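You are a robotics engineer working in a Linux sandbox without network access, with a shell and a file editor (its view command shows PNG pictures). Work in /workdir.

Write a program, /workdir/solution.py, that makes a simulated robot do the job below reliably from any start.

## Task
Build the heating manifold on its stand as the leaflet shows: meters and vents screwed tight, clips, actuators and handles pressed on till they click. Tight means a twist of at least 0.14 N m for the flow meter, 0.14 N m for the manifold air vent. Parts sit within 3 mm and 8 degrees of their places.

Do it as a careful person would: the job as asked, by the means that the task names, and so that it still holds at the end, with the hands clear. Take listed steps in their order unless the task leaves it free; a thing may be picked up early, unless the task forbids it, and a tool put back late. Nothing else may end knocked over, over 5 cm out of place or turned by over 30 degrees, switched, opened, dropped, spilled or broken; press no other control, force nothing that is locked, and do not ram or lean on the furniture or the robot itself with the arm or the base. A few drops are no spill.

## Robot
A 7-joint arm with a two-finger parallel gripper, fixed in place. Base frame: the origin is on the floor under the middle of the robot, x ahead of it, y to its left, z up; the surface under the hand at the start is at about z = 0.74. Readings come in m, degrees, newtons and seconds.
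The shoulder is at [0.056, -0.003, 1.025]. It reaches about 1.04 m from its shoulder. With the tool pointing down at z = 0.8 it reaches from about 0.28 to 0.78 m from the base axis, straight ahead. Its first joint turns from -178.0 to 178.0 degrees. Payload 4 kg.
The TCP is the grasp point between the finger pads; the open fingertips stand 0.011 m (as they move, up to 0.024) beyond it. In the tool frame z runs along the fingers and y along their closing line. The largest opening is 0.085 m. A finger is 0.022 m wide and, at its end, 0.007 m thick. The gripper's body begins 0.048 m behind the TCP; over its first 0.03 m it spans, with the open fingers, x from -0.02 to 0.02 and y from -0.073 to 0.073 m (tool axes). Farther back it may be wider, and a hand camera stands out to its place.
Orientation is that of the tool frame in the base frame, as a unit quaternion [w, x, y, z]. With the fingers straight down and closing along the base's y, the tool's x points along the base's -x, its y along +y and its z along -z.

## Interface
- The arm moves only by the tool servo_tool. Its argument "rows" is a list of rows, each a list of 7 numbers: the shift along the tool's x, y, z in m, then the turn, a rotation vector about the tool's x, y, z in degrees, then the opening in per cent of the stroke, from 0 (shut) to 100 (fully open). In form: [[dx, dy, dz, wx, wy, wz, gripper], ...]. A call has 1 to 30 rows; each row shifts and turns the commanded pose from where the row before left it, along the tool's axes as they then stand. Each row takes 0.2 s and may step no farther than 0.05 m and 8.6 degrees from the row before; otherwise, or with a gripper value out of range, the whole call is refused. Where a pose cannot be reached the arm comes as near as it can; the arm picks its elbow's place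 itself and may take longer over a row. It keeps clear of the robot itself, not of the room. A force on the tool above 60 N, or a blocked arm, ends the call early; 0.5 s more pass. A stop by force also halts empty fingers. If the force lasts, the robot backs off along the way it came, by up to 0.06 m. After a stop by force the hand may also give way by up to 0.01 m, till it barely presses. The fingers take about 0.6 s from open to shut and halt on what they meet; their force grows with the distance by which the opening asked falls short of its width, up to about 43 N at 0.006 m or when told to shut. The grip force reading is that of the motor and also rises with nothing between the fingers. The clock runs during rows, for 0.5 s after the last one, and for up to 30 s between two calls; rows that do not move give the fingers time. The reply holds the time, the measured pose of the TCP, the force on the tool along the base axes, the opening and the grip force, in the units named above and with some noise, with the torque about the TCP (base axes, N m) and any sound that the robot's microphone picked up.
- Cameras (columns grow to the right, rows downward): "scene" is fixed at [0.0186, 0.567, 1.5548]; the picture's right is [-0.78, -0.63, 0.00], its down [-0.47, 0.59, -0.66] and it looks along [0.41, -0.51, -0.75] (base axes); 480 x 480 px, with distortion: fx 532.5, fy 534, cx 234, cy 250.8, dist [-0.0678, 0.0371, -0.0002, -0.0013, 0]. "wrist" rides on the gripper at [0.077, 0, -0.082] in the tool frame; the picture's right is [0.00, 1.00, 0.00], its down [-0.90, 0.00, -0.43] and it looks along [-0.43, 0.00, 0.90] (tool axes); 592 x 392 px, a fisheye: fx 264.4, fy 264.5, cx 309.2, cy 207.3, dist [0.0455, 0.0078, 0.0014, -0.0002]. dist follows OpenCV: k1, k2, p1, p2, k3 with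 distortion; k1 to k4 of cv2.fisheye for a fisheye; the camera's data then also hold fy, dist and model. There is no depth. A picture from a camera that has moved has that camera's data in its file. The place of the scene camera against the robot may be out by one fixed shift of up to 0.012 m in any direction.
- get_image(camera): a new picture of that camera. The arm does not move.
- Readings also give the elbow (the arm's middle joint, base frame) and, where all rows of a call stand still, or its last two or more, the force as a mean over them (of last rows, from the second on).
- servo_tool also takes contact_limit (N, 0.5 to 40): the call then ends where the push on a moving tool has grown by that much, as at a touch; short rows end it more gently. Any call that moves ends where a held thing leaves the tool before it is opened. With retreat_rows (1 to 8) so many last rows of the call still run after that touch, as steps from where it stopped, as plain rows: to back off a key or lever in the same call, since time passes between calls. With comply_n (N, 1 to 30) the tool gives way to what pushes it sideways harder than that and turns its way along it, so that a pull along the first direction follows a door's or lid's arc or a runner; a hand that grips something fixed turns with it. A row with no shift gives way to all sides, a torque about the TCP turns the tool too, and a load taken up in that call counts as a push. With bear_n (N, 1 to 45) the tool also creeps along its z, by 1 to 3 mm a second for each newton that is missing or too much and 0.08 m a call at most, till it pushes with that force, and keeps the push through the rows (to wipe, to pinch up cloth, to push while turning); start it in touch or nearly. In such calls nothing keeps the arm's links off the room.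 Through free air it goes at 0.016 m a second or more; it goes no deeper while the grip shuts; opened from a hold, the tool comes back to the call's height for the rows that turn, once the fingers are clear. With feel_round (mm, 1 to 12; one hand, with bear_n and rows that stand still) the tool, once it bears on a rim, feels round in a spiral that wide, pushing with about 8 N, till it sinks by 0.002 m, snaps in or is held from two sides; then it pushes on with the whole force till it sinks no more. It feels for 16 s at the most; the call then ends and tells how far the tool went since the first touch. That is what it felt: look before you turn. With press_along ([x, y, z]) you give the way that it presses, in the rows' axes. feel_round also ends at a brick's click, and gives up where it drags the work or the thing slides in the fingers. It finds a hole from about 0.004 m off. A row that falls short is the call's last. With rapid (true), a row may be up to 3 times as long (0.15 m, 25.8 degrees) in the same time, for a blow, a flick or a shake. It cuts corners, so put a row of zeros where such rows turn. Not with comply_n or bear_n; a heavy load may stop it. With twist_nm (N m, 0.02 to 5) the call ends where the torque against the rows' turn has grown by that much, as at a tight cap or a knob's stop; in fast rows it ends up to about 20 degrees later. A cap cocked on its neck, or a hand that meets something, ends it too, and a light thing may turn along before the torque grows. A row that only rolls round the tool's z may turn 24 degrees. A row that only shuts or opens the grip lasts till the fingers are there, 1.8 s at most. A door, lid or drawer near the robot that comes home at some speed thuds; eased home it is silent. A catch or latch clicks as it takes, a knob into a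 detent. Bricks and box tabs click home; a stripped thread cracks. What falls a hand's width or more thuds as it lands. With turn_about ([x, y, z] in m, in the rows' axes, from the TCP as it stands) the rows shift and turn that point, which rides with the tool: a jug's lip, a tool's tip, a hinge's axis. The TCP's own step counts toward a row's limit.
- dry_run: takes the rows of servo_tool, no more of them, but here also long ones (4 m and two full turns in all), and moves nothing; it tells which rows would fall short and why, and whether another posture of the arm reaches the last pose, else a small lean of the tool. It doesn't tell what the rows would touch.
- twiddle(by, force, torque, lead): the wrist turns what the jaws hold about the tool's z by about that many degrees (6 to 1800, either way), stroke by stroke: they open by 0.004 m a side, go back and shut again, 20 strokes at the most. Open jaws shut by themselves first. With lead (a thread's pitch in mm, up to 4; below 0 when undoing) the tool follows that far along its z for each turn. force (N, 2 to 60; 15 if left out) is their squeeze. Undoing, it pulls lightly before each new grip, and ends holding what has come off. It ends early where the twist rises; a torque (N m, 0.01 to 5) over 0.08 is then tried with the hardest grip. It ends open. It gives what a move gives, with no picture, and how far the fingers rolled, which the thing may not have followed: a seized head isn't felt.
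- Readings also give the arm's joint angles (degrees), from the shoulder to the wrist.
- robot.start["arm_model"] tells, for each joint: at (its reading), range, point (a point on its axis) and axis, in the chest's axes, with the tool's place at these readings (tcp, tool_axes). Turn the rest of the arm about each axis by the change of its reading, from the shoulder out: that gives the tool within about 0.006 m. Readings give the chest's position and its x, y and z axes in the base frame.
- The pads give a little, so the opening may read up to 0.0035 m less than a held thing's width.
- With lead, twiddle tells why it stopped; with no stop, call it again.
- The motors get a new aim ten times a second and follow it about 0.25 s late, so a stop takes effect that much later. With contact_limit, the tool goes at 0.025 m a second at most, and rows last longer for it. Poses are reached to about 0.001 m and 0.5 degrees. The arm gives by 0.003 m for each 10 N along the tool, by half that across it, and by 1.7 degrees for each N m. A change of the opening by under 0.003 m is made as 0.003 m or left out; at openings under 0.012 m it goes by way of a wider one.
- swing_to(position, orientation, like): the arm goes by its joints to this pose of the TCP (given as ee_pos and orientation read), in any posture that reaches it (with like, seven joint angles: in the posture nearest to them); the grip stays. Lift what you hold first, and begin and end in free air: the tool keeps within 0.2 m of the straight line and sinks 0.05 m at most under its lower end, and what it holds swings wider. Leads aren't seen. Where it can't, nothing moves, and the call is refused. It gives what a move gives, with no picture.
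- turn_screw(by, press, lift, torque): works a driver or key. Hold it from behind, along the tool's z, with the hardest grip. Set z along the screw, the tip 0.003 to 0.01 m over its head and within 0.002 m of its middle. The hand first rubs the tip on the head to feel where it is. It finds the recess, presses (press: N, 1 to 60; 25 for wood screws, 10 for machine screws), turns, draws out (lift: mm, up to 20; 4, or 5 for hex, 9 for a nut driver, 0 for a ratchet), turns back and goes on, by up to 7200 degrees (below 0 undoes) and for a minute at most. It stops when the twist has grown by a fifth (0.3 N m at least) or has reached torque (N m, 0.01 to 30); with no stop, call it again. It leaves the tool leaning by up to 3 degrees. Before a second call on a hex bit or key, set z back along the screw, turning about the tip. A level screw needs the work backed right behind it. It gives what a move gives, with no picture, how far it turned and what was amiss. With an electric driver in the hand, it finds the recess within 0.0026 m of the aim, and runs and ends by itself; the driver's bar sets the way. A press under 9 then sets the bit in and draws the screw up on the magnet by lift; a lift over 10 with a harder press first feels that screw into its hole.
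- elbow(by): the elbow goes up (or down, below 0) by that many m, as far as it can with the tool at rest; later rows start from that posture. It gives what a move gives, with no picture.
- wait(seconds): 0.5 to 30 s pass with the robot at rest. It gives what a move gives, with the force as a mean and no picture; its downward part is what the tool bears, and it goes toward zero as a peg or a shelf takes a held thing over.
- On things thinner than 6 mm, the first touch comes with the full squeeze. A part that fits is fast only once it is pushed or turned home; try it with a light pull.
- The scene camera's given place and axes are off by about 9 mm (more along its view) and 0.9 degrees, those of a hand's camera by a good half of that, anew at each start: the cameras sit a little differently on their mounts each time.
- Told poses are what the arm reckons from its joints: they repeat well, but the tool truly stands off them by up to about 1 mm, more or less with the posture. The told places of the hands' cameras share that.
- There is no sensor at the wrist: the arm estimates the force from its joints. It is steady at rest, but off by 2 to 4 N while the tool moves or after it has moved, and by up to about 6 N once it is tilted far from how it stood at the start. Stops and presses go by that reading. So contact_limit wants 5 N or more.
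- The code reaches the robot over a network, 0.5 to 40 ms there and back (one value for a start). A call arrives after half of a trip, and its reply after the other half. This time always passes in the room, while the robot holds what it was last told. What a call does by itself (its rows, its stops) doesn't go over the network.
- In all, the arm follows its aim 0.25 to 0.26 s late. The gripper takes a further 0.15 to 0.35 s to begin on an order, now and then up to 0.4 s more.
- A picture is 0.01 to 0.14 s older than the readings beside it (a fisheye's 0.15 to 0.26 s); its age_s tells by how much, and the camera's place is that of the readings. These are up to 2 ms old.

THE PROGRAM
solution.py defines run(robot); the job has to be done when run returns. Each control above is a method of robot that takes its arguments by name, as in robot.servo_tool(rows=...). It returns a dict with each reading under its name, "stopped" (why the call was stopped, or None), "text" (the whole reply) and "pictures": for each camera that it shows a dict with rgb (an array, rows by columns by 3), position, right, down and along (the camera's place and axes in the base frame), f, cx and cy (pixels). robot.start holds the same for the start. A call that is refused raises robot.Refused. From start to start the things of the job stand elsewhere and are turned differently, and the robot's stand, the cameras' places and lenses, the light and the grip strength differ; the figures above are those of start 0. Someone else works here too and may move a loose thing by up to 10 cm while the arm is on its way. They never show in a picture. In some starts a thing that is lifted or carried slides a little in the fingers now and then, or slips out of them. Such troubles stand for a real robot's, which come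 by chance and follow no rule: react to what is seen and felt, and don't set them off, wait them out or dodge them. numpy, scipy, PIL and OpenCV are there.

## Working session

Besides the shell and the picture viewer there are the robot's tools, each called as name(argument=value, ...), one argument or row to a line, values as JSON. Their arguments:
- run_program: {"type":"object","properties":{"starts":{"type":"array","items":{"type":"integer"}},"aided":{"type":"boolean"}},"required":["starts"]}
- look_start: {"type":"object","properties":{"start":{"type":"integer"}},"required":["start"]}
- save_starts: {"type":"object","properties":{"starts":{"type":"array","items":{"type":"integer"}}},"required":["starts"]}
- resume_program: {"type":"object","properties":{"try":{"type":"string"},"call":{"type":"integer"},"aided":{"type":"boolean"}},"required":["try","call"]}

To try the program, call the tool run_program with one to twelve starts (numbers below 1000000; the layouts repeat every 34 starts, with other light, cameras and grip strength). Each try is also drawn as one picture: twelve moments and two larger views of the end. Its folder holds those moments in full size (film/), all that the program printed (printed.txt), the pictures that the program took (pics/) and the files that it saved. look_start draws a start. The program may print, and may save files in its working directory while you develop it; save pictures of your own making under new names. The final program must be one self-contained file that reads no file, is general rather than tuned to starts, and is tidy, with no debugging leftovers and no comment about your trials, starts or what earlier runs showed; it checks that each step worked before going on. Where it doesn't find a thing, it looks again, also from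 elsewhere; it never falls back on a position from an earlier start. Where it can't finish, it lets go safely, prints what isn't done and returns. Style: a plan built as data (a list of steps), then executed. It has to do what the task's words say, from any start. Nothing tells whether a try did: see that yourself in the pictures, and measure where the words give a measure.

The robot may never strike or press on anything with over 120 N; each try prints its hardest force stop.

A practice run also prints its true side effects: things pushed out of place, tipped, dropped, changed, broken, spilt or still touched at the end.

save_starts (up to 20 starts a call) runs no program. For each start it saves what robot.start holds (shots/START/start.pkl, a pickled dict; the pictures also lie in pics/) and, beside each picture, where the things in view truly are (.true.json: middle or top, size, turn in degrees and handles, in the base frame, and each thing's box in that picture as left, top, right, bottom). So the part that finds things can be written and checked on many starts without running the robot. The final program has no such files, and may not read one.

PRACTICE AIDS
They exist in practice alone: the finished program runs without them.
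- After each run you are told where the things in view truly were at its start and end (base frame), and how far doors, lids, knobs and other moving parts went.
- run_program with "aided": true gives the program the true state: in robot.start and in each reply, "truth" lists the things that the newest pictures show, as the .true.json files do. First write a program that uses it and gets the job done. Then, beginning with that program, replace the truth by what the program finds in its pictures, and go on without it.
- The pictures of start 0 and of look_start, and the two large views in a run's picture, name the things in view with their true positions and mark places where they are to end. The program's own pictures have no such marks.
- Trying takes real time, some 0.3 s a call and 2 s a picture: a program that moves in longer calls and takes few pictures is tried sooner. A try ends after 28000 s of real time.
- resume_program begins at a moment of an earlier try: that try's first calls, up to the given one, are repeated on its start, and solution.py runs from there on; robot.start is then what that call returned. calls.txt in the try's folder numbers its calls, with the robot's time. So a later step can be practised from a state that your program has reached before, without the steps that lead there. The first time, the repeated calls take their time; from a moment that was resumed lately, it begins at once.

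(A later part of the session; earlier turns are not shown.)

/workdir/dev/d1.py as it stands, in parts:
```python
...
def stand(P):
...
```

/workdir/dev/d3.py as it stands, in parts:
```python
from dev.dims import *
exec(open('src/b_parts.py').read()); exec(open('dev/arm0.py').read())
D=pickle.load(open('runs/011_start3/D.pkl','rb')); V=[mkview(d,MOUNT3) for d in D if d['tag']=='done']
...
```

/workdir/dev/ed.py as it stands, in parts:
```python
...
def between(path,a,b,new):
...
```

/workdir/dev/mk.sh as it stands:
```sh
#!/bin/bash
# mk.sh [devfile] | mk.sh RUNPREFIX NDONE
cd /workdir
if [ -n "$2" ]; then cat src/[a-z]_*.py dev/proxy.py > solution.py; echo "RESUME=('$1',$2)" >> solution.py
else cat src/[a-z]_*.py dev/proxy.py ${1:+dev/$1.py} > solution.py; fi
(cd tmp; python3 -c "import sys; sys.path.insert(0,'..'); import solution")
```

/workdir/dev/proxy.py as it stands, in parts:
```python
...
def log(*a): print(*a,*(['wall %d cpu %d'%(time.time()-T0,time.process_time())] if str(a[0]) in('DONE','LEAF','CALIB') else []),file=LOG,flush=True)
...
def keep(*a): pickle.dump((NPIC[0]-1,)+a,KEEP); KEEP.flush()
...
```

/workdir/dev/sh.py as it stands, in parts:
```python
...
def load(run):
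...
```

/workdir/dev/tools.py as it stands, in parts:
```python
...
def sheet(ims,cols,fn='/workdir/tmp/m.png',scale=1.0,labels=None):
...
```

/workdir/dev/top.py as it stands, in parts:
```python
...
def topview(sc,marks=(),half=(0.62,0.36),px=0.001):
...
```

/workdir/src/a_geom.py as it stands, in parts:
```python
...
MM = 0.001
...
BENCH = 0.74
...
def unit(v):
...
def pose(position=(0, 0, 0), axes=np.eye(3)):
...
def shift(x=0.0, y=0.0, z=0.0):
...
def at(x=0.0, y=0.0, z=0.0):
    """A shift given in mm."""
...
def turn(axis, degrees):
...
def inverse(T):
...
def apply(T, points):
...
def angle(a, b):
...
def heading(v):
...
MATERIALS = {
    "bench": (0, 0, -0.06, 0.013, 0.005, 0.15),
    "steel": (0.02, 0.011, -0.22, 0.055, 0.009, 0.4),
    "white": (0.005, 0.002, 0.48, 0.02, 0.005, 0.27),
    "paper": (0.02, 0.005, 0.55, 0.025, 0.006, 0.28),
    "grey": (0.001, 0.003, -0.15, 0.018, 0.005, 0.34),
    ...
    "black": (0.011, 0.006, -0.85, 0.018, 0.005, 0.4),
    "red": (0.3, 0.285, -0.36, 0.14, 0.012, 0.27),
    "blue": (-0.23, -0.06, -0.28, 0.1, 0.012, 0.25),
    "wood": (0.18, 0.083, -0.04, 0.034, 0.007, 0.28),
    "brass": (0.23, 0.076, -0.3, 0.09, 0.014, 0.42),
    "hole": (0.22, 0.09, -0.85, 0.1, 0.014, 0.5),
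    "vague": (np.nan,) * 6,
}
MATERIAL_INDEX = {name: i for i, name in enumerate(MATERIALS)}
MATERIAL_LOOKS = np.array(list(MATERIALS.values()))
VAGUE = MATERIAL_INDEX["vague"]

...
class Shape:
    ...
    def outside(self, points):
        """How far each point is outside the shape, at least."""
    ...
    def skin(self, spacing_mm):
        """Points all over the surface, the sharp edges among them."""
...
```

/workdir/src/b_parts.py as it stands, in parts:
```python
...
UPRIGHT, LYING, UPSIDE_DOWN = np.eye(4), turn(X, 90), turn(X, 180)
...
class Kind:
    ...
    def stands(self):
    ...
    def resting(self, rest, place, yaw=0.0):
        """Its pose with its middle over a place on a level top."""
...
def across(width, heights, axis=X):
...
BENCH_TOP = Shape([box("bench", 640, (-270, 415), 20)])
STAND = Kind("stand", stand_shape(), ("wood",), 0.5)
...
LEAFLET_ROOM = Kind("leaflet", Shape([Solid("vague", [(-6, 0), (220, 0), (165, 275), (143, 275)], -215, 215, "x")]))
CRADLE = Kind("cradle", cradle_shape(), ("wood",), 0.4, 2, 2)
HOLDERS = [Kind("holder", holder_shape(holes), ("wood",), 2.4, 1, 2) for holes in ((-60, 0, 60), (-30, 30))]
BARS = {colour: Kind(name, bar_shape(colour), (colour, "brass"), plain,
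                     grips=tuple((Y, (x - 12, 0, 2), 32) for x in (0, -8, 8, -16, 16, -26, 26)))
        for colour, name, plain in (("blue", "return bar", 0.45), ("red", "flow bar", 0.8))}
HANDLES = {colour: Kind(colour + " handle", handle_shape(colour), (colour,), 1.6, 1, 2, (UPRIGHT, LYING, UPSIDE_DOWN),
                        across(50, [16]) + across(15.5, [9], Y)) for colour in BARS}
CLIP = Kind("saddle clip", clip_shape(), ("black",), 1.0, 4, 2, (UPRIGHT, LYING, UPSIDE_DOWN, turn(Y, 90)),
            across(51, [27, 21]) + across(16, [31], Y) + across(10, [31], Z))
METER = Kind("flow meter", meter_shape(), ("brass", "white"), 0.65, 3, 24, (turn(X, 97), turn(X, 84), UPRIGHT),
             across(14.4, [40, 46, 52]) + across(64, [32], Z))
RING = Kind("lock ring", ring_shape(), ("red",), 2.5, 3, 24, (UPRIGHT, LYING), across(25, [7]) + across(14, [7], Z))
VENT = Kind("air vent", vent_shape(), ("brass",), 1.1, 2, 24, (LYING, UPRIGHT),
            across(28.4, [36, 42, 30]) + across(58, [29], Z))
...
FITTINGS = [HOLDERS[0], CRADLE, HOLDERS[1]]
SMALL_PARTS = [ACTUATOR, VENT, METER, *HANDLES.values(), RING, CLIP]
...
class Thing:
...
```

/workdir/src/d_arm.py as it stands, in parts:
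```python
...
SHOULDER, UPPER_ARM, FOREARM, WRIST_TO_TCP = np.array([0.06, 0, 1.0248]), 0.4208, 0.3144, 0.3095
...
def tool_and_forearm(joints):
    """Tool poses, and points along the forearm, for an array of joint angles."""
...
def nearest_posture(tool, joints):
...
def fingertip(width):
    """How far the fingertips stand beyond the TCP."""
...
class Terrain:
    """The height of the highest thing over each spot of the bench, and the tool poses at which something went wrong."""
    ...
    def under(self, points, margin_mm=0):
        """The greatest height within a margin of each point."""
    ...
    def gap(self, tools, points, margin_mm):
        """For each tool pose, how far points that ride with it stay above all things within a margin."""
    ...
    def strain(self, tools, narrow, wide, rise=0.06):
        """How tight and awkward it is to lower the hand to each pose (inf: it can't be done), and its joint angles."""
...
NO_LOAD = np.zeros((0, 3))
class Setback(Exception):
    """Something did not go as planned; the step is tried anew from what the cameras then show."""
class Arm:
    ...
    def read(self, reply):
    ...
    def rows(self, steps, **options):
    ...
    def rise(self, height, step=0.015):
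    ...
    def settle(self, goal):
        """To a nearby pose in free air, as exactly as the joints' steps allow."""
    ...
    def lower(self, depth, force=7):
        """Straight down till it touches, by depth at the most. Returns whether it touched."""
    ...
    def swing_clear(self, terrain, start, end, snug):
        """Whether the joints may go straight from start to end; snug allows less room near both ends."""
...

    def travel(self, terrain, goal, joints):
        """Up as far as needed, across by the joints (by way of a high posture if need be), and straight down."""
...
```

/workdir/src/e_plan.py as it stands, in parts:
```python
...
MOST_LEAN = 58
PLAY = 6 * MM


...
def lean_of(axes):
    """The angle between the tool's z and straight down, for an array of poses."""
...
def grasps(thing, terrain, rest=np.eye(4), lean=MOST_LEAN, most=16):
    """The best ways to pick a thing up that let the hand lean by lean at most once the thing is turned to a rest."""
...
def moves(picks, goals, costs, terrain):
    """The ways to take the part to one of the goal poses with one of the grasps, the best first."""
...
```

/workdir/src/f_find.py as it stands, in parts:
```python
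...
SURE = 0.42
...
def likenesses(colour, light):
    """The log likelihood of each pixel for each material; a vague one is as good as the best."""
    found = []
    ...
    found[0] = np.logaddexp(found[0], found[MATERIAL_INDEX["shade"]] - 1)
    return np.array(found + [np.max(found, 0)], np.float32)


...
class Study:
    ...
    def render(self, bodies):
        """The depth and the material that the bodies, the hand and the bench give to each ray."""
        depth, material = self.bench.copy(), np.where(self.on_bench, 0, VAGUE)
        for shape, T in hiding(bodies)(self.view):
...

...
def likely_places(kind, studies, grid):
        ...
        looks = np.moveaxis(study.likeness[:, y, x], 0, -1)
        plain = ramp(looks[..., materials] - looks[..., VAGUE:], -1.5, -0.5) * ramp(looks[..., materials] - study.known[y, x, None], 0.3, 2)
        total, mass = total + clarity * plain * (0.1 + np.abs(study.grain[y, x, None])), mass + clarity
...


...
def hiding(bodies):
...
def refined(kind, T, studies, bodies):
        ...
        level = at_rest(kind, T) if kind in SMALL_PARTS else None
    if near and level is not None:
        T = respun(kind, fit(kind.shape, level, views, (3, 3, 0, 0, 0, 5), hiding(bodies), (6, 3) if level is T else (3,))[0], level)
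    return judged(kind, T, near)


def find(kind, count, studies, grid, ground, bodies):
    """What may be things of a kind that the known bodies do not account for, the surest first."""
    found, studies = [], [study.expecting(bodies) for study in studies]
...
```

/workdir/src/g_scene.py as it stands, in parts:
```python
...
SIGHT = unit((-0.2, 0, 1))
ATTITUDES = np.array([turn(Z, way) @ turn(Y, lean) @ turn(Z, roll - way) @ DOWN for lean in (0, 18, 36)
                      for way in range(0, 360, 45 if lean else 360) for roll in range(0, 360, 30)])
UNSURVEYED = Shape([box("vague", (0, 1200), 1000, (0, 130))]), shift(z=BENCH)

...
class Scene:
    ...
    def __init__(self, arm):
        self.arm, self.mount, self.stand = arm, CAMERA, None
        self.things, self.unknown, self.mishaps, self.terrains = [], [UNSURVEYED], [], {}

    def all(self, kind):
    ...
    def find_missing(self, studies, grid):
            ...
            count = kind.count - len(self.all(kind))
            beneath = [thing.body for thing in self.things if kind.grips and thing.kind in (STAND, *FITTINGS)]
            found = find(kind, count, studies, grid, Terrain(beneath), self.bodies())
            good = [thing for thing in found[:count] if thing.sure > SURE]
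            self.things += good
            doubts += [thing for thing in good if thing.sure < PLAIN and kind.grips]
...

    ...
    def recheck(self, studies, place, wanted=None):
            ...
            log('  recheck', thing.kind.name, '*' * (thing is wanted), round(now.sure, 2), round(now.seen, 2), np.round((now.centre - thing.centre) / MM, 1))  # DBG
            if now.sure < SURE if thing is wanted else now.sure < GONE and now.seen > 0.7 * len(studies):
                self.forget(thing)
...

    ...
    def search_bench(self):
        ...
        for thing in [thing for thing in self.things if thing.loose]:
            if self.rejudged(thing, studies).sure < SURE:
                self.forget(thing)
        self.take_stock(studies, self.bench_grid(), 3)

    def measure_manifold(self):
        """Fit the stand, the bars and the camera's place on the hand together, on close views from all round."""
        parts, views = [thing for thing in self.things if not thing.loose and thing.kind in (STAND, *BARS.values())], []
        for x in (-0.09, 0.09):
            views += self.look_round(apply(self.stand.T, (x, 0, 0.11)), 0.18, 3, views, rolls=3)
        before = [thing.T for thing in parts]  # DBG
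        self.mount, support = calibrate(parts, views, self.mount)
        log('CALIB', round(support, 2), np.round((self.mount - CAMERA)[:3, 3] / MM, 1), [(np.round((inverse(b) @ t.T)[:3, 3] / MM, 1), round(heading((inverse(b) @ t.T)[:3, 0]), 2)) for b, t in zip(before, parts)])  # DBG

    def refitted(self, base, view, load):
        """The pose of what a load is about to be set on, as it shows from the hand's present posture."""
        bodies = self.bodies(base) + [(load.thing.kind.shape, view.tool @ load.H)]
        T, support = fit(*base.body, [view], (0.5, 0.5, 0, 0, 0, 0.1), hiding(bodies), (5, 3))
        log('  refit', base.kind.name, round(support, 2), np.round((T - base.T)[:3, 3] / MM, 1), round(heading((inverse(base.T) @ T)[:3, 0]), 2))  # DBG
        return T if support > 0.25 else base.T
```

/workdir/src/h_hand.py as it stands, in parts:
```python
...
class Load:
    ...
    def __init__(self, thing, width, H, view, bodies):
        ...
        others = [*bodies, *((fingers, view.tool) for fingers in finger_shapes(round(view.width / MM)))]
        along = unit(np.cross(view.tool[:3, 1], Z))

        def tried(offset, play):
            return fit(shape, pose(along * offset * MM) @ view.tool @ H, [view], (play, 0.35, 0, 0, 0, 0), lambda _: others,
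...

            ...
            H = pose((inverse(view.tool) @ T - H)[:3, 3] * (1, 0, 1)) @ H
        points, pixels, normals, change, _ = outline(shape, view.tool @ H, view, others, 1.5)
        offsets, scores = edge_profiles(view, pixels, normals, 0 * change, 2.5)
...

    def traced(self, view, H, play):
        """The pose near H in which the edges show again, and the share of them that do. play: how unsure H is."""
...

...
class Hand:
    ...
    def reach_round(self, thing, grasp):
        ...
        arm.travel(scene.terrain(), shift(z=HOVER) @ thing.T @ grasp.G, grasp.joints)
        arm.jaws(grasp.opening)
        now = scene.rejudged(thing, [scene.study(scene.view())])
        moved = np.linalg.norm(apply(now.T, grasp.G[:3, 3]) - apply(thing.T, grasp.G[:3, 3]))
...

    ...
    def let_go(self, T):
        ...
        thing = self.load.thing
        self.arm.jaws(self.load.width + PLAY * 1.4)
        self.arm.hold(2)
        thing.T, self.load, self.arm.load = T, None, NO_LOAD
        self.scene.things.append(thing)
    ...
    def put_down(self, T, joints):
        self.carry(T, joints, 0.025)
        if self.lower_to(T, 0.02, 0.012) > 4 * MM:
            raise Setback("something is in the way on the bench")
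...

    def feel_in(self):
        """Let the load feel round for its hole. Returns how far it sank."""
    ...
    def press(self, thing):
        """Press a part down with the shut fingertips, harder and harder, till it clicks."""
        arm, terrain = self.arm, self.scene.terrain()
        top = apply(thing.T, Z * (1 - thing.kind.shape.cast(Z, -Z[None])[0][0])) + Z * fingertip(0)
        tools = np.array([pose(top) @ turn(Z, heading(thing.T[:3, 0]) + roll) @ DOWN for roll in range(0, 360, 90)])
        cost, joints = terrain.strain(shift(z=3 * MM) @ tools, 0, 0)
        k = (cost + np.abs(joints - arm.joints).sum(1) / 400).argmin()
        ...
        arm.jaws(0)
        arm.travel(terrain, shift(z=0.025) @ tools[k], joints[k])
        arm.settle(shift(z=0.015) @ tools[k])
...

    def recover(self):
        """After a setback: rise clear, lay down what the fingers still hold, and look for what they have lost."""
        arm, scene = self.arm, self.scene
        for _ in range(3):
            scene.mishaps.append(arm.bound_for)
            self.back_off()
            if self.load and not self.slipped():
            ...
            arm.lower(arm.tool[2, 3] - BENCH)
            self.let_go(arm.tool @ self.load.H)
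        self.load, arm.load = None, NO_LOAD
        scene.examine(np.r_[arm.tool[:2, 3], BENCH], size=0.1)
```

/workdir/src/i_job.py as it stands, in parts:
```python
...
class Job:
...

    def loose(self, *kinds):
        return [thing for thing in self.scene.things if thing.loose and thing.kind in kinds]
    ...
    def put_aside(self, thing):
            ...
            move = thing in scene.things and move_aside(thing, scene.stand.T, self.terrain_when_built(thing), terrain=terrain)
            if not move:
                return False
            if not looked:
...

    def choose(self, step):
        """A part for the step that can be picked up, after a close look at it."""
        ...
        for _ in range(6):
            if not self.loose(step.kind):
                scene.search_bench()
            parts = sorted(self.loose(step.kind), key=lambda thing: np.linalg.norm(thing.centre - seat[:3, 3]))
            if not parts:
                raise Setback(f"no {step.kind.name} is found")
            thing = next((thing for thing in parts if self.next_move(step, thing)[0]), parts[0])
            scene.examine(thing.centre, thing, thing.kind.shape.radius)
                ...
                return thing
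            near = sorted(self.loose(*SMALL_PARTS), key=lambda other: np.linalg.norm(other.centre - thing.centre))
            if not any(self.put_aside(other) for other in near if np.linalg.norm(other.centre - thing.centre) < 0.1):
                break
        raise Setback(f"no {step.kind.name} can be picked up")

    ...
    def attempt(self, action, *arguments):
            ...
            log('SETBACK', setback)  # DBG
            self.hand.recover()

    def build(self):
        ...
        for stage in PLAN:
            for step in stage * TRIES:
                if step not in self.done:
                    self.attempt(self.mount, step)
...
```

```bash
cd /workdir; cat > tmp/e.py <<'EOF'
from dev.ed import *
# load
between('h_hand.py','''        along = unit(np.cross(view.tool[:3, 1], Z))

        def tried''','        points, pixels, normals, change, _ = outline','''        if lean_of(view.tool) < 15:
            H = self.as_seen(H, view, lambda _: others)
''')
sub('h_hand.py','''    def traced(self, view, H, play):''','''    def as_seen(self, H, view, others):
        """H, or where the picture plainly shows the thing to stand along the pads."""
        def tried(offset, play):
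            T = view.tool @ at(offset) @ H
            return fit(self.thing.kind.shape, T, [view], (play, 0.35, 0, 0, 0, 0), others, (5, 3), view.tool[:3, :3])

        T, support = max((tried(offset, 0.35) for offset in (0, -3, 3, -6, 6)), key=lambda result: result[1])
        log('  grip', self.thing.kind.name, round(tried(0, 0)[1], 2), round(support, 2), round((inverse(view.tool) @ T - H)[0, 3] / MM, 1)) if support > tried(0, 0)[1] + 0.1 else 0  # DBG
        return shift((inverse(view.tool) @ T - H)[0, 3]) @ H if support > tried(0, 0)[1] + 0.2 else H

    def traced(self, view, H, play):''')
sub('h_hand.py','self.lower_to(T, 0.02, 0.012) > 4 * MM','self.lower_to(T, 0.02, 0.012) > 8 * MM')
sub('h_hand.py','''            arm.jaws(grasp.opening)
            raise Setback(f"the fingers did not''','''            if arm.width < 3 * MM:
                self.scene.forget(thing)
                self.scene.phantoms.append(thing)
            arm.jaws(grasp.opening)
            raise Setback(f"the fingers did not''')
sub('h_hand.py','''    def recover(self):
        """After a setback: rise clear, lay down what the fingers still hold, and look for what they have lost."""''','''    def recover(self, seats):
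        """After a setback: rise clear, lay down what the fingers still hold, or look for it, also on the seats."""''')
sub('h_hand.py','''        self.load, arm.load = None, NO_LOAD
        scene.examine(np.r_[arm.tool[:2, 3], BENCH], size=0.1)
''','''        kind, self.load, arm.load = self.load.thing.kind, None, NO_LOAD
        scene.search_for(kind, np.r_[arm.tool[:2, 3], BENCH], seats)
''')
sub('h_hand.py','''            self.let_go(arm.tool @ self.load.H)
''','''            arm.jaws(self.load.width + PLAY * 1.4)
            arm.rise(0.06, 0.012)
''')
sub('h_hand.py','''            scene.mishaps.append(arm.bound_for)
''','''            if not (self.load and self.slipped()):
                scene.mishaps.append(arm.bound_for)
''')
# parts
sub('b_parts.py','across(50, [16]) + across(15.5, [9], Y)) for','across(50, [16]) + across(15.5, [9], Y) + across(18.4, [9.2], Z)) for')
sub('b_parts.py','across(16, [31], Y)','across(16, [31, 34.5], Y)')
# find
sub('f_find.py','''    """The log likelihood of each pixel for each material; a vague one is as good as the best."""''','''    """The log likelihood of each pixel for each material. Vague is as good as the best, the floor as the best dull one."""''')
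sub('f_find.py','np.array(found + [np.max(found, 0)], np.float32)','np.array(found + [np.max(found, 0), np.max(found[:MATERIAL_INDEX["brass"]], 0)], np.float32)')
sub('f_find.py','np.where(self.on_bench, 0, VAGUE)','np.where(self.on_bench, 0, FLOOR)')
sub('f_find.py','looks[..., VAGUE:]','looks[..., [VAGUE]]')
between('a_geom.py','    "red": (0.3','    "hole"','''    "wood": (0.18, 0.083, -0.04, 0.034, 0.007, 0.28),
    "brass": (0.23, 0.076, -0.3, 0.09, 0.014, 0.42),
    "red": (0.3, 0.285, -0.36, 0.14, 0.012, 0.27),
    "blue": (-0.23, -0.06, -0.28, 0.1, 0.012, 0.25),
''')
sub('a_geom.py','VAGUE = MATERIAL_INDEX["vague"]','VAGUE, FLOOR = MATERIAL_INDEX["vague"], len(MATERIALS)')
between('f_find.py','    if near and level is not None:','    return judged(kind, T, near)','''    if near and level is not None:
        offsets = [0 * X] + [way * 4 * MM for way in (X, -X, Y, -Y) if len(near) == 1 and kind in SMALL_PARTS]
        fits = [fit(kind.shape, pose(offset) @ level, views, (3, 3, 0, 0, 0, 5), hiding(bodies), (6, 3) if level is T else (3,))
                for offset in offsets]
        best = max(fits, key=lambda result: result[1])
        T = respun(kind, (best if best[1] > fits[0][1] + 0.03 else fits[0])[0], level)
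''')
# scene
sub('g_scene.py','''        self.things, self.unknown, self.mishaps, self.terrains = [], [UNSURVEYED], [], {}
''','''        self.things, self.unknown, self.terrains = [], [UNSURVEYED], {}
        self.mishaps = []                   # tool poses at which something went wrong
        self.phantoms = []                  # what seemed to be there, till the fingers closed on nothing
        self.enough = {}                    # how sure a find must be, for kinds that have been hard to find
''')
between('g_scene.py','            beneath = [thing.body','            self.things += good','''            beneath = [thing.body for thing in self.things if kind.grips and (
                thing.kind in (STAND, *FITTINGS) or not thing.loose and grid[0, 0, 2] > BENCH + 0.03)]
            found = find(kind, count, studies, grid, Terrain(beneath), self.bodies())
            found = [thing for thing in found if not any(overlap(thing, phantom) for phantom in self.phantoms)]
            good = [thing for thing in found[:count] if thing.sure > self.enough.get(kind, SURE)]
''')
sub('g_scene.py','if now.sure < SURE if thing is wanted else','if now.sure < 0.75 * self.enough.get(thing.kind, SURE) if thing is wanted else')
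sub('g_scene.py','''            if self.rejudged(thing, studies).sure < SURE:
                self.forget(thing)
        self.take_stock(studies, self.bench_grid(), 3)
''','''            if self.rejudged(thing, studies).sure < SURE:
                self.forget(thing)
        self.take_stock(studies, self.bench_grid(), 3)

    def search_manifold(self, kind, seats):
        """Look for a part that may have fallen onto one of its seats, onto the stand's board or onto a bar."""
        views, count = [], len(self.all(kind))
        for x in (-0.08, 0.08):
            views += self.look_round(apply(self.stand.T, (x, 0, 0.05)), 0.24, 3, views)
        studies = [self.study(view) for view in views]
        seated = max((self.rejudged(Thing(kind, seat), studies) for seat in seats), key=lambda thing: thing.sure, default=None)
        log('  seated?', kind.name, seated and round(seated.sure, 2))  # DBG
        if seated and seated.sure > SURE and not any(overlap(seated, thing) for thing in self.phantoms + self.all(kind)):
            self.things.append(seated)
        bars = [thing for thing in self.things if thing.kind in BARS.values() and not thing.loose]
        for grid in [grid_on(self.stand.T, (-0.3, 0.3), (-0.28, 0.25))] + [
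                grid_on(bar.T @ at(z=20), (-0.18, 0.17), (-0.04, 0.04)) for bar in bars]:
            if len(self.all(kind)) == count:
                self.take_stock(studies, grid, 3)

    def search_for(self, kind, place, seats):
        """Look for a part that has fallen at a place, in ever wider rounds."""
        count = len(self.all(kind))
        searches = [lambda: self.examine(place, size=0.1), lambda: self.search_manifold(kind, seats), self.search_bench]
        for i in (1, 0, 2) if np.linalg.norm((place - self.stand.centre)[:2]) < 0.2 else (0, 2, 1):
            if len(self.all(kind)) == count:
                searches[i]()
        log('  searched', kind.name, [np.round(apply(inverse(self.stand.T), t.centre) / MM).tolist() + [round(angle(t.T[:3, 2], Z))] for t in self.all(kind)[count:]])  # DBG
''')
# arm
between('d_arm.py','    def travel(self',None,'''    def way(self, terrain, start, end, snug, splits=2):
        """The postures by which the joints may go from start to end, lifted where the tool would dip; empty if there are none."""
        if self.swing_clear(terrain, start, end, snug):
            return [end]
        middle = (start + end) / 2
        first, tool, last = tool_and_forearm(np.array([start, middle, end]))[0]
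        dip = (first[2, 3] + last[2, 3]) / 2 - tool[2, 3]
        stop = nearest_posture(shift(z=dip + 0.01) @ tool, middle) if splits and dip > 0.005 else None
        if stop is None or np.abs(stop - middle).max() > 40:
            return []
        there = self.way(terrain, start, stop, snug, splits - 1)
        onward = there and self.way(terrain, stop, end, snug, splits - 1)
        return onward and there + onward

    def route(self, terrain, goal, joints):
        """How far to rise, the postures to swing through and how far to come down: the lowest free way to a pose."""
        def ladder(tool, q):
            for height in np.arange(8) * 0.04:
                near = nearest_posture(shift(z=height) @ tool, q)
                if height and (near is None or np.abs(near - q).max() > 50):
                    return
                q = near if height else q
                yield height, q

        starts, ends = list(ladder(self.tool, self.joints)), list(ladder(goal, joints))
        here, there = (heading(T[:3, 3] - WRIST_TO_TCP * T[:3, 2] - SHOULDER) for T in (self.tool, goal))
        stops = [np.array([here + s * (there - here), *posture, self.joints[6] + s * (joints[6] - self.joints[6])])
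                 for posture in ((25, 0, 95, 0, 60), (35, 0, 65, 0, 80), (12, 0, 85, 0, 83)) for s in (0.5, 1, 0)]
        for snug in (False, True):
            for (up, start), (down, end) in sorted(itertools.product(starts, ends), key=lambda pair: pair[0][0] + pair[1][0]):
                if way := self.way(terrain, start, end, snug):
                    return up, way, down
            out = [(up, way) for q in stops for up, start in starts[::2] if (way := self.way(terrain, start, q, snug))]
            back = [(q, way, down) for q in stops for down, end in ends[::2] if (way := self.way(terrain, q, end, snug))]
            for (up, first), (q, last, down) in sorted(itertools.product(out, back), key=lambda pair: pair[0][0][0:0] if False else pair[0][0] + pair[1][2] + np.abs(pair[0][1][-1] - pair[1][0]).sum() / 200):
                if first[-1] is q:
                    return up, first + last, down
                if self.swing_clear(terrain, first[-1], q, snug):
                    return up, first + [q] + last, down
        keep('noway', terrain.heights.astype(np.float16), self.tool, self.joints, self.width, self.load, goal, joints)  # DBG
        raise Setback("no free way for the arm")

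    def travel(self, terrain, goal, joints):
        """Up as far as needed, across by the joints, and straight down."""
        self.bound_for, joints = goal, nearest_posture(goal, joints)
        if joints is None:
            raise Setback("a place is out of reach")
        for _ in range(5):
            up, way, down = self.route(terrain, goal, joints)
            if not up:
                break
            self.rise(up, 0.025)
        else:
            raise Setback("the hand does not get high enough")
        for q in way[:-1]:
            self.swing(tool_and_forearm(q[None])[0][0], q)
        self.swing(shift(z=down) @ goal, way[-1])
        if down and (stopped := self.move(goal, 0.02)):
            raise Setback(stopped)
'''.replace("pair[0][0][0:0] if False else ",""))
# job
sub('i_job.py','''            if not self.loose(step.kind):
                scene.search_bench()
''','''            if not self.loose(step.kind):
                scene.search_for(step.kind, np.r_[seat[:2, 3], BENCH], self.free_seats())
''')
sub('i_job.py','''            if not parts:
                raise''','''            if not parts:
                scene.enough[step.kind] = 0.65 * scene.enough.get(step.kind, SURE)
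                raise''')
sub('i_job.py','''    def loose(self, *kinds):''','''    def free_seats(self):
        return [Thing(step.kind, self.seat(step)) for step in STEPS if step not in self.done and self.base(step)]

    def loose(self, *kinds):''')
sub('g_scene.py','max((self.rejudged(Thing(kind, seat), studies) for seat in seats), key=lambda thing: thing.sure, default=None)','max((self.rejudged(seat, studies) for seat in seats if seat.kind is kind), key=lambda thing: thing.sure, default=None)')
sub('i_job.py','self.hand.recover()','self.hand.recover(self.free_seats())')
sub('i_job.py','''            if not move:
                return False''','''            if not move or np.abs(move.T - thing.T)[:3, 3].max() < 0.03:
                return False''')
sub('i_job.py','''            for step in stage * TRIES:
''','''            for step, _ in itertools.product(stage * 2, range(TRIES)):
''')
EOF
./py tmp/e.py && dev/mk.sh; cat > dev/kin.py <<'EOF'
"""kinematic dry run of the whole job on random layouts: kin.py seed0 seed1"""
from dev.off import *
import dev.lib as L, collections
STAT=collections.defaultdict(list); NOTE=[]
L.log=lambda *a: NOTE.append(' '.join(map(str,a))) if a[0] in('SETBACK','ASIDE','DRAG') else STAT['moves'].append(1) if a[0]=='MOVE' else None
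L.print=lambda *a:None; L.resumed=lambda j:False
class FakeArm(Arm):
    def __init__(s):
        s.heard='';s.load=NO_LOAD; s.joints=np.array([0,12,0,85,0,83,0.]); s.tool=s.aim=s.bound_for=tool_and_forearm(s.joints[None])[0][0]; s.width=s.opening=0; s.force=0; s.robot=type('R',(),dict(n=0,twiddle=None))
    def hold(s,n=2,**o):
        if 'bear_n' in o: s.heard='snap'
    def order(s,c,**k): return dict(stopped='torque asked')
    def jaws(s,o): s.opening=s.width=o
    def move(s,goal,step=0,**o):
        q=nearest_posture(goal,s.joints)
        if q is None: NOTE.append('unreachable move'); return
        s.joints=q; s.tool=s.aim=goal
    def swing(s,goal,q,splits=2):
        STAT['deg'].append(abs(q-s.joints).max())
        if len(s.load): STAT['high'].append(goal[2,3]-BENCH)
        s.joints=q; s.tool=s.aim=goal
def pick(s,thing,grasp):
    s.reach_round(thing,grasp); s.arm.width=grasp.width; s.load=type('Ld',(),dict(thing=thing,width=grasp.width,H=inverse(grasp.G),follow=lambda s,v:None))()
    s.arm.load=apply(s.load.H,thing.kind.shape.skin(10)); s.scene.forget(thing); s.arm.rise(0.055)
lt=Hand.lower_to
Hand.pick=pick; Hand.lower_to=lambda s,T,h,b: lt(s,T,h,0)
Scene.view=lambda s:None; Scene.study=lambda s,v:None; Scene.rejudged=lambda s,t,st:t; Scene.take_stock=lambda *a:None; Scene.survey=lambda s:None
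Scene.refitted=lambda s,b,v,l:b.T; Scene.measure_manifold=lambda s:None; Scene.search_bench=lambda s:None
def sf(s,kind,place,seats): raise Setback('lost')
Scene.search_for=sf
STANDS=[v[0] for v in pickle.load(open('/workdir/tmp/stands.pkl','rb')).values()]
FIX=[(HOLDERS[0],(-260,71)),(HOLDERS[1],(-374,-59)),(CRADLE,(190,-190)),(CRADLE,(-190,-190))]
def layout(seed,gap=4):
    rng=np.random.default_rng(seed); S=STANDS[seed%len(STANDS)]
    job=Job.__new__(Job); job.arm=FakeArm(); job.scene=sc=Scene(job.arm); job.hand=Hand(job.arm,sc); job.done={}; sc.unknown=[]
    sc.stand=Thing(STAND,S,loose=False); sc.things=[sc.stand,Thing(LEAFLET_ROOM,S@at(10,205),loose=False)]+[Thing(k,S@at(*p)) for k,p in FIX]
    sc.things+=[Thing(BARS['red'],S@at(-190,-190,46.5)),Thing(BARS['blue'],S@at(190,-190,46.5))]
    for k in SMALL_PARTS:
        for _ in range(k.count):
            te=sc.terrain()
            while True:
                p=apply(S,(rng.uniform(-.53,.53),rng.uniform(-.26,.15),0)); r=np.linalg.norm((p-SHOULDER)[:2])
                T=k.resting(k.rests[0] if k in(RING,METER,VENT) else LYING,p,rng.uniform(0,360))
                if 0.3<r<0.9 and te.under(apply(T,k.shape.skin(4)),gap).max()<BENCH+1e-4: break
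            sc.things.append(Thing(k,T))
    return job
if __name__=='__main__':
    for seed in range(int(sys.argv[1]),int(sys.argv[2])):
        job=layout(seed); STAT.clear(); NOTE.clear(); t=time.time()
        try: job.build()
        except Setback as e: NOTE.append('GAVE UP '+str(e))
        c=collections.Counter(n.split('[')[0] for n in NOTE)
        print(seed,'done',len(job.done),'moves',len(STAT['moves']),'deg',int(sum(STAT['deg'])),'high',np.round(np.percentile(STAT['high'],[50,90,100]),2),'%ds'%(time.time()-t),dict(c),flush=True)
EOF
(timeout 560 ./py -m dev.kin 0 6 > tmp/k1.txt 2>&1 &  timeout 560 ./py -m dev.kin 6 12 > tmp/k2.txt 2>&1; wait); cat tmp/k1.txt tmp/k2.txt | cut -c1-260
```

```text
Traceback (most recent call last):
  File "/workdir/dev/kin.py", line 50, in <module>
    try: job.build()
         ~~~~~~~~~^^
  File "/workdir/src/i_job.py", line 163, in build
    self.attempt(self.clear_room)
    ~~~~~~~~~~~~^^^^^^^^^^^^^^^^^
  File "/workdir/src/i_job.py", line 154, in attempt
    action(*arguments)
    ~~~~~~^^^^^^^^^^^^
  File "/workdir/src/i_job.py", line 75, in clear_room
    self.put_aside(thing)
    ~~~~~~~~~~~~~~^^^^^^^
  File "/workdir/src/i_job.py", line 61, in put_aside
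    scene.examine(thing.centre, thing)
    ~~~~~~~~~~~~~^^^^^^^^^^^^^^^^^^^^^
  File "/workdir/src/g_scene.py", line 185, in examine
    studies = [self.study(view) for view in self.look_round(place, 0.16 + size, 2)]
                                            ~~~~~~~~~~~~~~~^^^^^^^^^^^^^^^^^^^^^^^
  File "/workdir/src/g_scene.py", line 88, in look_round
    views += self.look_at(place, distance, [*earlier, *views], rolls)
             ~~~~~~~~~~~~^^^^^^^^^^^^^^^^^^^^^^^^^^^^^^^^^^^^^^^^^^^^
  File "/workdir/src/g_scene.py", line 79, in look_at
    for tool, joints in viewpoints(place, distance * farther, terrain, self.arm.joints, earlier, rolls):
                        ~~~~~~~~~~^^^^^^^^^^^^^^^^^^^^^^^^^^^^^^^^^^^^^^^^^^^^^^^^^^^^^^^^^^^^^^^^^^^^^
  File "/workdir/src/g_scene.py", line 26, in viewpoints
    to = view.eye - place
         ^^^^^^^^
AttributeError: 'NoneType' object has no attribute 'eye'
Traceback (most recent call last):
  File "/workdir/dev/kin.py", line 50, in <module>
    try: job.build()
         ~~~~~~~~~^^
  File "/workdir/src/i_job.py", line 167, in build
    self.attempt(self.mount, step)
    ~~~~~~~~~~~~^^^^^^^^^^^^^^^^^^
  File "/workdir/src/i_job.py", line 154, in attempt
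    action(*arguments)
    ~~~~~~^^^^^^^^^^^^
  File "/workdir/src/i_job.py", line 142, in mount
    thing = self.choose(step)
  File "/workdir/src/i_job.py", line 96, in choose
    scene.examine(thing.centre, thing, thing.kind.shape.radius)
    ~~~~~~~~~~~~~^^^^^^^^^^^^^^^^^^^^^^^^^^^^^^^^^^^^^^^^^^^^^^
  File "/workdir/src/g_scene.py", line 185, in examine
    studies = [self.study(view) for view in self.look_round(place, 0.16 + size, 2)]
                                            ~~~~~~~~~~~~~~~^^^^^^^^^^^^^^^^^^^^^^^
  File "/workdir/src/g_scene.py", line 88, in look_round
    views += self.look_at(place, distance, [*earlier, *views], rolls)
             ~~~~~~~~~~~~^^^^^^^^^^^^^^^^^^^^^^^^^^^^^^^^^^^^^^^^^^^^
  File "/workdir/src/g_scene.py", line 79, in look_at
    for tool, joints in viewpoints(place, distance * farther, terrain, self.arm.joints, earlier, rolls):
                        ~~~~~~~~~~^^^^^^^^^^^^^^^^^^^^^^^^^^^^^^^^^^^^^^^^^^^^^^^^^^^^^^^^^^^^^^^^^^^^^
  File "/workdir/src/g_scene.py", line 26, in viewpoints
    to = view.eye - place
         ^^^^^^^^
AttributeError: 'NoneType' object has no attribute 'eye'
```

```bash
cd /workdir; sed -i "s/^Scene.view=lambda s:None;/Scene.view=lambda s:type('V',(),dict(tool=s.arm.tool,eye=(s.arm.tool@CAMERA)[:3,3]));/" dev/kin.py; (timeout 560 ./py -m dev.kin 0 7 > tmp/k1.txt 2>&1 &  timeout 560 ./py -m dev.kin 7 14 > tmp/k2.txt 2>&1; wait); cat tmp/k1.txt tmp/k2.txt | cut -c1-260 | tail -20
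```

```text
0 done 7 moves 29 deg 6894 high [0.21 0.24 0.32] 45s {'ASIDE flow meter ': 1, 'SETBACK no room to press the red handle': 12}
1 done 19 moves 35 deg 9952 high [0.16 0.3  0.39] 64s {}
2 done 7 moves 27 deg 7399 high [0.18 0.27 0.36] 28s {'ASIDE actuator ': 1, 'ASIDE flow meter ': 1, 'SETBACK no room to press the blue handle': 12}
3 done 19 moves 36 deg 10210 high [0.12 0.28 0.38] 54s {'ASIDE saddle clip ': 1}
4 done 7 moves 14 deg 4688 high [0.22 0.31 0.36] 32s {'ASIDE saddle clip ': 1, 'ASIDE actuator ': 1, 'SETBACK no red handle can be picked up': 12}
5 done 3 moves 6 deg 1779 high [0.09 0.21 0.27] 17s {'ASIDE lock ring ': 1, 'SETBACK no free way for the arm': 1, 'unreachable move': 6, 'GAVE UP lost': 1}
6 done 7 moves 27 deg 5520 high [0.18 0.27 0.36] 24s {'SETBACK no room to press the blue handle': 12}
7 done 19 moves 33 deg 9862 high [0.2  0.31 0.38] 76s {'ASIDE saddle clip ': 1}
8 done 0 moves 0 deg 2369 high [0.08 0.1  0.1 ] 11s {'ASIDE flow meter ': 1, 'SETBACK no return bar can be picked up': 12, 'ASIDE red handle ': 1, 'SETBACK no flow bar can be picked up': 12}
9 done 7 moves 31 deg 6285 high [0.12 0.24 0.32] 27s {'ASIDE saddle clip ': 1, 'SETBACK no room to press the red handle': 12}
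10 done 7 moves 27 deg 6566 high [0.22 0.31 0.36] 22s {'SETBACK no room to press the red handle': 12}
11 done 19 moves 36 deg 8983 high [0.14 0.29 0.35] 60s {'ASIDE air vent ': 1}
12 done 7 moves 29 deg 6265 high [0.18 0.27 0.36] 23s {'SETBACK no room to press the blue handle': 12}
13 done 19 moves 35 deg 10354 high [0.18 0.32 0.35] 56s {'ASIDE air vent ': 1}
```

```bash
cd /workdir; cat > tmp/e.py <<'EOF'
from dev.ed import *
sub('h_hand.py','''        arm, terrain = self.arm, self.scene.terrain()
        top =''','''        arm, rolls = self.arm, (90, 270) if thing.kind in HANDLES.values() else (0, 90, 180, 270)
        top =''')
sub('h_hand.py','for roll in range(0, 360, 90)])\n        cost, joints = terrain.strain(shift(z=3 * MM) @ tools, 0, 0)','for roll in rolls])\n        cost, joints = self.scene.terrain(thing).strain(shift(z=3 * MM) @ tools, 0, 0)')
sub('h_hand.py','arm.travel(terrain, shift(z=0.025) @ tools[k], joints[k])','arm.travel(self.scene.terrain(), shift(z=0.025) @ tools[k], joints[k])')
EOF
./py tmp/e.py; cat > tmp/a.py <<'EOF'
from dev.kin import *
from dev.top import topview
ims=[]
for seed in (4,5,8):
    job=layout(seed); NOTE.clear()
    def stop(s,seats): raise KeyError
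    Hand.recover=stop
    try: job.build()
    except KeyError: pass
    sc=job.scene; step=next(s for s in STEPS if s not in job.done); print(seed,NOTE[-1],step.kind.name,np.round(job.arm.joints),np.round(job.arm.tool[:3,3],2),np.round(job.arm.bound_for[:3,2:].T,2))
    for t in job.loose(step.kind): print('  ',np.round(apply(inverse(sc.stand.T),t.centre)/MM),round(np.linalg.norm((t.centre-SHOULDER)[:2]),2),[len(grasps(t,sc.terrain(t),r)) for r in t.kind.rests],len(grasps(t,Terrain([]),t.T)))
    if seed==8:
        t=job.loose(step.kind)[0]; p=grasps(t,sc.terrain(t),lean=0); print(len(p),len(moves(p,job.seat(step)[None],np.zeros(1),Terrain([]))))
    ims.append(topview(sc,[t.centre for t in job.loose(step.kind)],px=0.0016))
sheet(ims,2)
EOF
./py tmp/a.py
```

```text
4 SETBACK no red handle can be picked up red handle [ 85.  68.   0.  43.  38.  70. -39.] [0.3  0.68 0.82] [[ 0.59 -0.   -0.81]
 [ 0.3   0.68  0.82]]
   [-416.  -99.    8.] 0.78 [0, 0, 0] 16
5 SETBACK no free way for the arm saddle clip [33. 75. -0. 17.  0. 88. 29.] [0.66 0.4  0.82] [[-0.   -0.   -1.  ]
 [ 0.65  0.18  0.8 ]]
   [467. 147.   8.] 0.87 [6, 8, 0, 0] 10
   [-104. -260.    8.] 0.34 [0, 16, 0, 3] 16
8 SETBACK no return bar can be picked up return bar [87. 55. -0. 44. 36. 81. -3.] [0.28 0.65 0.97] [[ 0.59 -0.   -0.81]
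 [ 0.28  0.65  0.97]]
   [ 183. -190.   43.] 0.76 [0] 0
0 0
```

View /workdir/tmp/m.png

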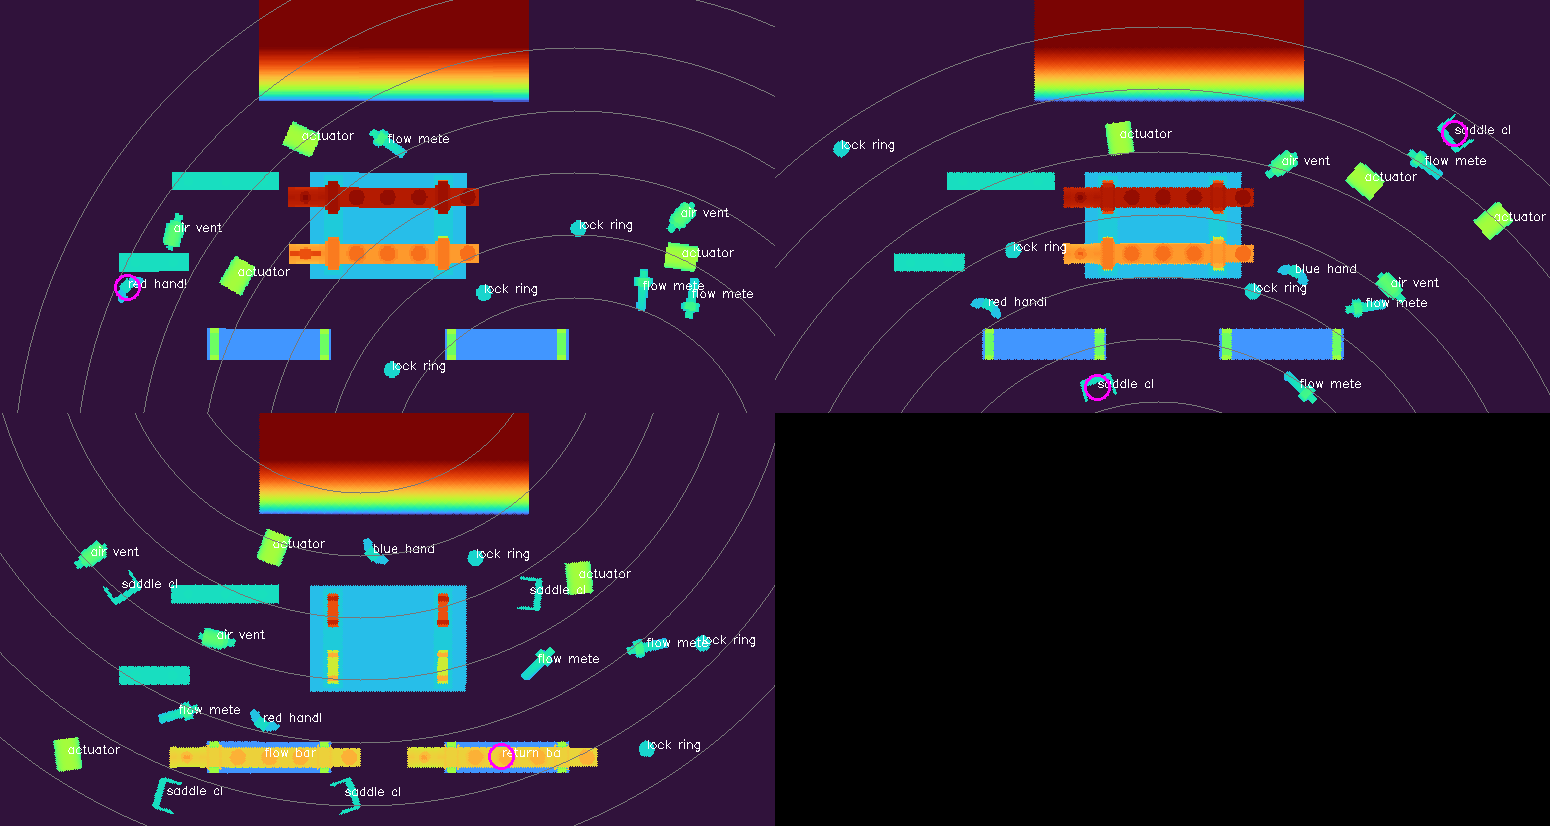

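```bash
cd /workdir; cat > tmp/e.py <<'EOF'
from dev.ed import *
between('d_arm.py','    def route(self',None,'''    def ladder(self, terrain, tool, joints):
        """Costs, poses and postures at which a swing may begin or end: over a pose, or aslant where the reach ends."""
        rungs, inward = [(0, tool, joints)], unit((SHOULDER - tool[:3, 3]) * (1, 1, 0))
        for way in (Z, Z + inward, Z - inward):
            last = joints
            for height in np.arange(1, 8 if way is Z else 5) * 0.04:
                q = nearest_posture(pose(way * height) @ tool, last)
                if q is None or np.abs(q - last).max() > 50 or way is not Z and not self.swing_clear(terrain, last, q, True):
                    break
                rungs.append((height * np.linalg.norm(way), pose(way * height) @ tool, last := q))
            if len(rungs) > 5:
                break
        return rungs

    def route(self, terrain, goal, joints):
        """The lowest free way to a pose: where to rise to, the postures to swing through, and where that ends."""
        starts, ends = self.ladder(terrain, self.tool, self.joints), self.ladder(terrain, goal, joints)
        here, there = (heading(T[:3, 3] - WRIST_TO_TCP * T[:3, 2] - SHOULDER) for T in (self.tool, goal))
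        stops = [np.array([here + s * (there - here), *posture, self.joints[6] + s * (joints[6] - self.joints[6])])
                 for posture in ((25, 0, 95, 0, 60), (35, 0, 65, 0, 80), (12, 0, 85, 0, 83)) for s in (0.5, 1, 0)]
        for snug in (False, True):
            for (_, up, start), (_, down, end) in sorted(itertools.product(starts, ends), key=lambda pair: pair[0][0] + pair[1][0]):
                if way := self.way(terrain, start, end, snug):
                    return up, way, down
            out = [(cost, up, way) for q in stops for cost, up, start in starts if (way := self.way(terrain, start, q, snug))]
            back = [(cost, down, [q] + way) for q in stops for cost, down, end in ends if (way := self.way(terrain, q, end, snug))]
            for (_, up, first), (_, down, last) in sorted(itertools.product(out, back), key=lambda pair: (
                    pair[0][0] + pair[1][0] + np.abs(pair[0][2][-1] - pair[1][2][0]).sum() / 200)):
                if self.swing_clear(terrain, first[-1], last[0], snug):
                    return up, first + last[first[-1] is last[0]:], down
        keep('noway', terrain.heights.astype(np.float16), self.tool, self.joints, self.width, self.load, goal, joints)  # DBG
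        raise Setback("no free way for the arm")

    def travel(self, terrain, goal, joints):
        """Up as far as needed, across by the joints, and down."""
        self.bound_for, joints = goal, nearest_posture(goal, joints)
        if joints is None:
            raise Setback("a place is out of reach")
        for _ in range(5):
            up, way, down = self.route(terrain, goal, joints)
            if up is self.tool:
                break
            self.move(pose((up - self.tool)[:3, 3]) @ self.aim, 0.025)
        else:
            raise Setback("the hand does not get high enough")
        for q in way[:-1]:
            self.swing(tool_and_forearm(q[None])[0][0], q)
        self.swing(down, way[-1])
        if down is not goal and (stopped := self.move(goal, 0.02)):
            raise Setback(stopped)
''')
open('/workdir/src/e_plan.py','a').write('''

def way_to_drag(thing, stand, terrain):
    """How a fingertip may drag a thing to where it can be picked up: the tool's pose on it, its joint angles, and the way."""
    skin = thing.kind.shape.skin(4)
    points = apply(thing.T, skin)
    top = points[(points[:, 2] - 0.3 * np.linalg.norm((points - thing.centre)[:, :2], axis=1)).argmax()]
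    tools = pose(top + Z * 3 * MM) @ ATTITUDES @ shift(z=-fingertip(0))
    start, joints = terrain.strain(tools, 0, 0)
    for length, direction in itertools.product((0.025, 0.05, 0.08), range(0, 360, 30)):
        way = apply(turn(Z, direction), X * length)
        path = np.array([pose(way * share) for share in np.linspace(0.1, 1, 10)])
        there = Thing(thing.kind, path[-1] @ thing.T)
        if terrain.gap(path @ thing.T, skin, 0).min() < -2.5 * MM or BENCH_TOP.outside(apply(inverse(stand), there.centre) * (1, 1, 0)) > -0.019:
            continue
        cost = start + lean_of(tools) / 20 + sum(terrain.strain(step @ tools, 0, 0)[0] for step in path[[4, 9]])
        if np.isfinite(cost.min()) and len(grasps(there, terrain, there.T, most=6)) == 6:
            return tools[cost.argmin()], joints[cost.argmin()], way
    return None
''')
s=open('/workdir/src/g_scene.py').read(); i=s.index('ATTITUDES ='); j=s.index('UNSURVEYED ='); att=s[i:j]
open('/workdir/src/g_scene.py','w').write(s[:i]+s[j:])
sub('e_plan.py','PLAY = 6 * MM\n','PLAY = 6 * MM\n'+att)
sub('h_hand.py','''    def feel_in(self):''','''    def drag(self, thing, tool, joints, way):
        """Slide a thing along with the shut fingertips on its top."""
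        arm = self.arm
        arm.jaws(0)
        arm.travel(self.scene.terrain(), shift(z=0.03) @ tool, joints)
        arm.settle(shift(z=0.015) @ tool)
        if arm.lower(0.024, 6):
            count = int(np.linalg.norm(way) / 0.004)
            arm.rows([np.r_[way @ arm.aim[:3, :3] / count, 0, 0, 0]] * count, bear_n=7, press_along=(-arm.tool[2, :3]).tolist())
            thing.T, arm.aim = pose((arm.tool - tool)[:3, 3] * (1, 1, 0)) @ thing.T, arm.tool
        arm.rise(0.05, 0.005)

    def feel_in(self):''')
between('i_job.py','            near = sorted(self.loose','        raise Setback(f"no {step.kind.name} can be picked','''            if not self.make_room(thing):
                break
''')
sub('i_job.py','''    def choose(self, step):''','''    def make_room(self, thing):
        """Move a thing that can't be taken as it lies, or one next to it. Returns whether that could be done."""
        near = sorted(self.loose(*SMALL_PARTS), key=lambda other: np.linalg.norm(other.centre - thing.centre))
        if any(self.put_aside(other) for other in near if np.linalg.norm(other.centre - thing.centre) < 0.1):
            return True
        drag = thing.kind in SMALL_PARTS and way_to_drag(thing, self.scene.stand.T, self.scene.terrain(thing))
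        if drag:
            log('DRAG', thing.kind.name, np.round(thing.centre / MM), np.round(drag[2] / MM))  # DBG
            self.hand.drag(thing, *drag)
        return bool(drag)

    def choose(self, step):''')
sub('/workdir/dev/kin.py',"""STANDS=[v[0] for v in pickle.load(open('/workdir/tmp/stands.pkl','rb')).values()]""","""STANDS=[v[0] if v[0][:3,1]@(v[0][:3,3]-SHOULDER)>0 else v[0]@turn(Z,180) for v in pickle.load(open('/workdir/tmp/stands.pkl','rb')).values()]
def drag(s,thing,tool,joints,way):
    s.arm.jaws(0); s.arm.travel(s.scene.terrain(),shift(z=0.03)@tool,joints); s.arm.move(shift(z=0.05)@pose(way)@tool); thing.T=pose(way)@thing.T
Hand.drag=drag""")
EOF
./py tmp/e.py; dev/mk.sh; (timeout 570 ./py -m dev.kin 0 10 > tmp/k1.txt 2>&1 &  timeout 570 ./py -m dev.kin 10 20 > tmp/k2.txt 2>&1; wait); cat tmp/k1.txt tmp/k2.txt | cut -c1-260 | sed 's/high [^]]*]//' | tail -22
```

```text
0 done 19 moves 34 deg 9816  70s {'ASIDE flow meter ': 1}
1 done 1 moves 1 deg 1629  5s {'SETBACK no return bar can be picked up': 12}
2 done 19 moves 31 deg 9551  40s {'ASIDE actuator ': 1, 'ASIDE flow meter ': 1}
3 done 19 moves 36 deg 10216  49s {'ASIDE saddle clip ': 1}
4 done 19 moves 35 deg 10602  62s {'ASIDE saddle clip ': 1, 'ASIDE actuator ': 1, 'DRAG red handle ': 1}
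5 done 3 moves 6 deg 1779  17s {'ASIDE lock ring ': 1, 'SETBACK no free way for the arm': 1, 'unreachable move': 6, 'GAVE UP lost': 1}
6 done 19 moves 33 deg 8757  40s {}
7 done 19 moves 33 deg 9862  41s {'ASIDE saddle clip ': 1}
8 done 19 moves 38 deg 9790  49s {}
9 done 19 moves 35 deg 9255  46s {'ASIDE saddle clip ': 1}
10 done 19 moves 34 deg 9715  68s {}
11 done 1 moves 1 deg 2264  7s {'ASIDE air vent ': 1, 'ASIDE flow meter ': 1, 'SETBACK no return bar can be picked up': 12}
12 done 19 moves 35 deg 9307  42s {}
13 done 19 moves 35 deg 10345  51s {'ASIDE air vent ': 1}
14 done 19 moves 35 deg 9329  61s {'ASIDE air vent ': 1}
15 done 19 moves 37 deg 11285  58s {'ASIDE air vent ': 1, 'ASIDE red handle ': 1, 'ASIDE lock ring ': 1}
16 done 19 moves 35 deg 9887  48s {'ASIDE actuator ': 1, 'ASIDE flow meter ': 1}
17 done 19 moves 33 deg 8823  40s {}
18 done 19 moves 30 deg 9687  45s {'ASIDE lock ring ': 1, 'ASIDE actuator ': 1}
19 done 19 moves 34 deg 9443  41s {}
```

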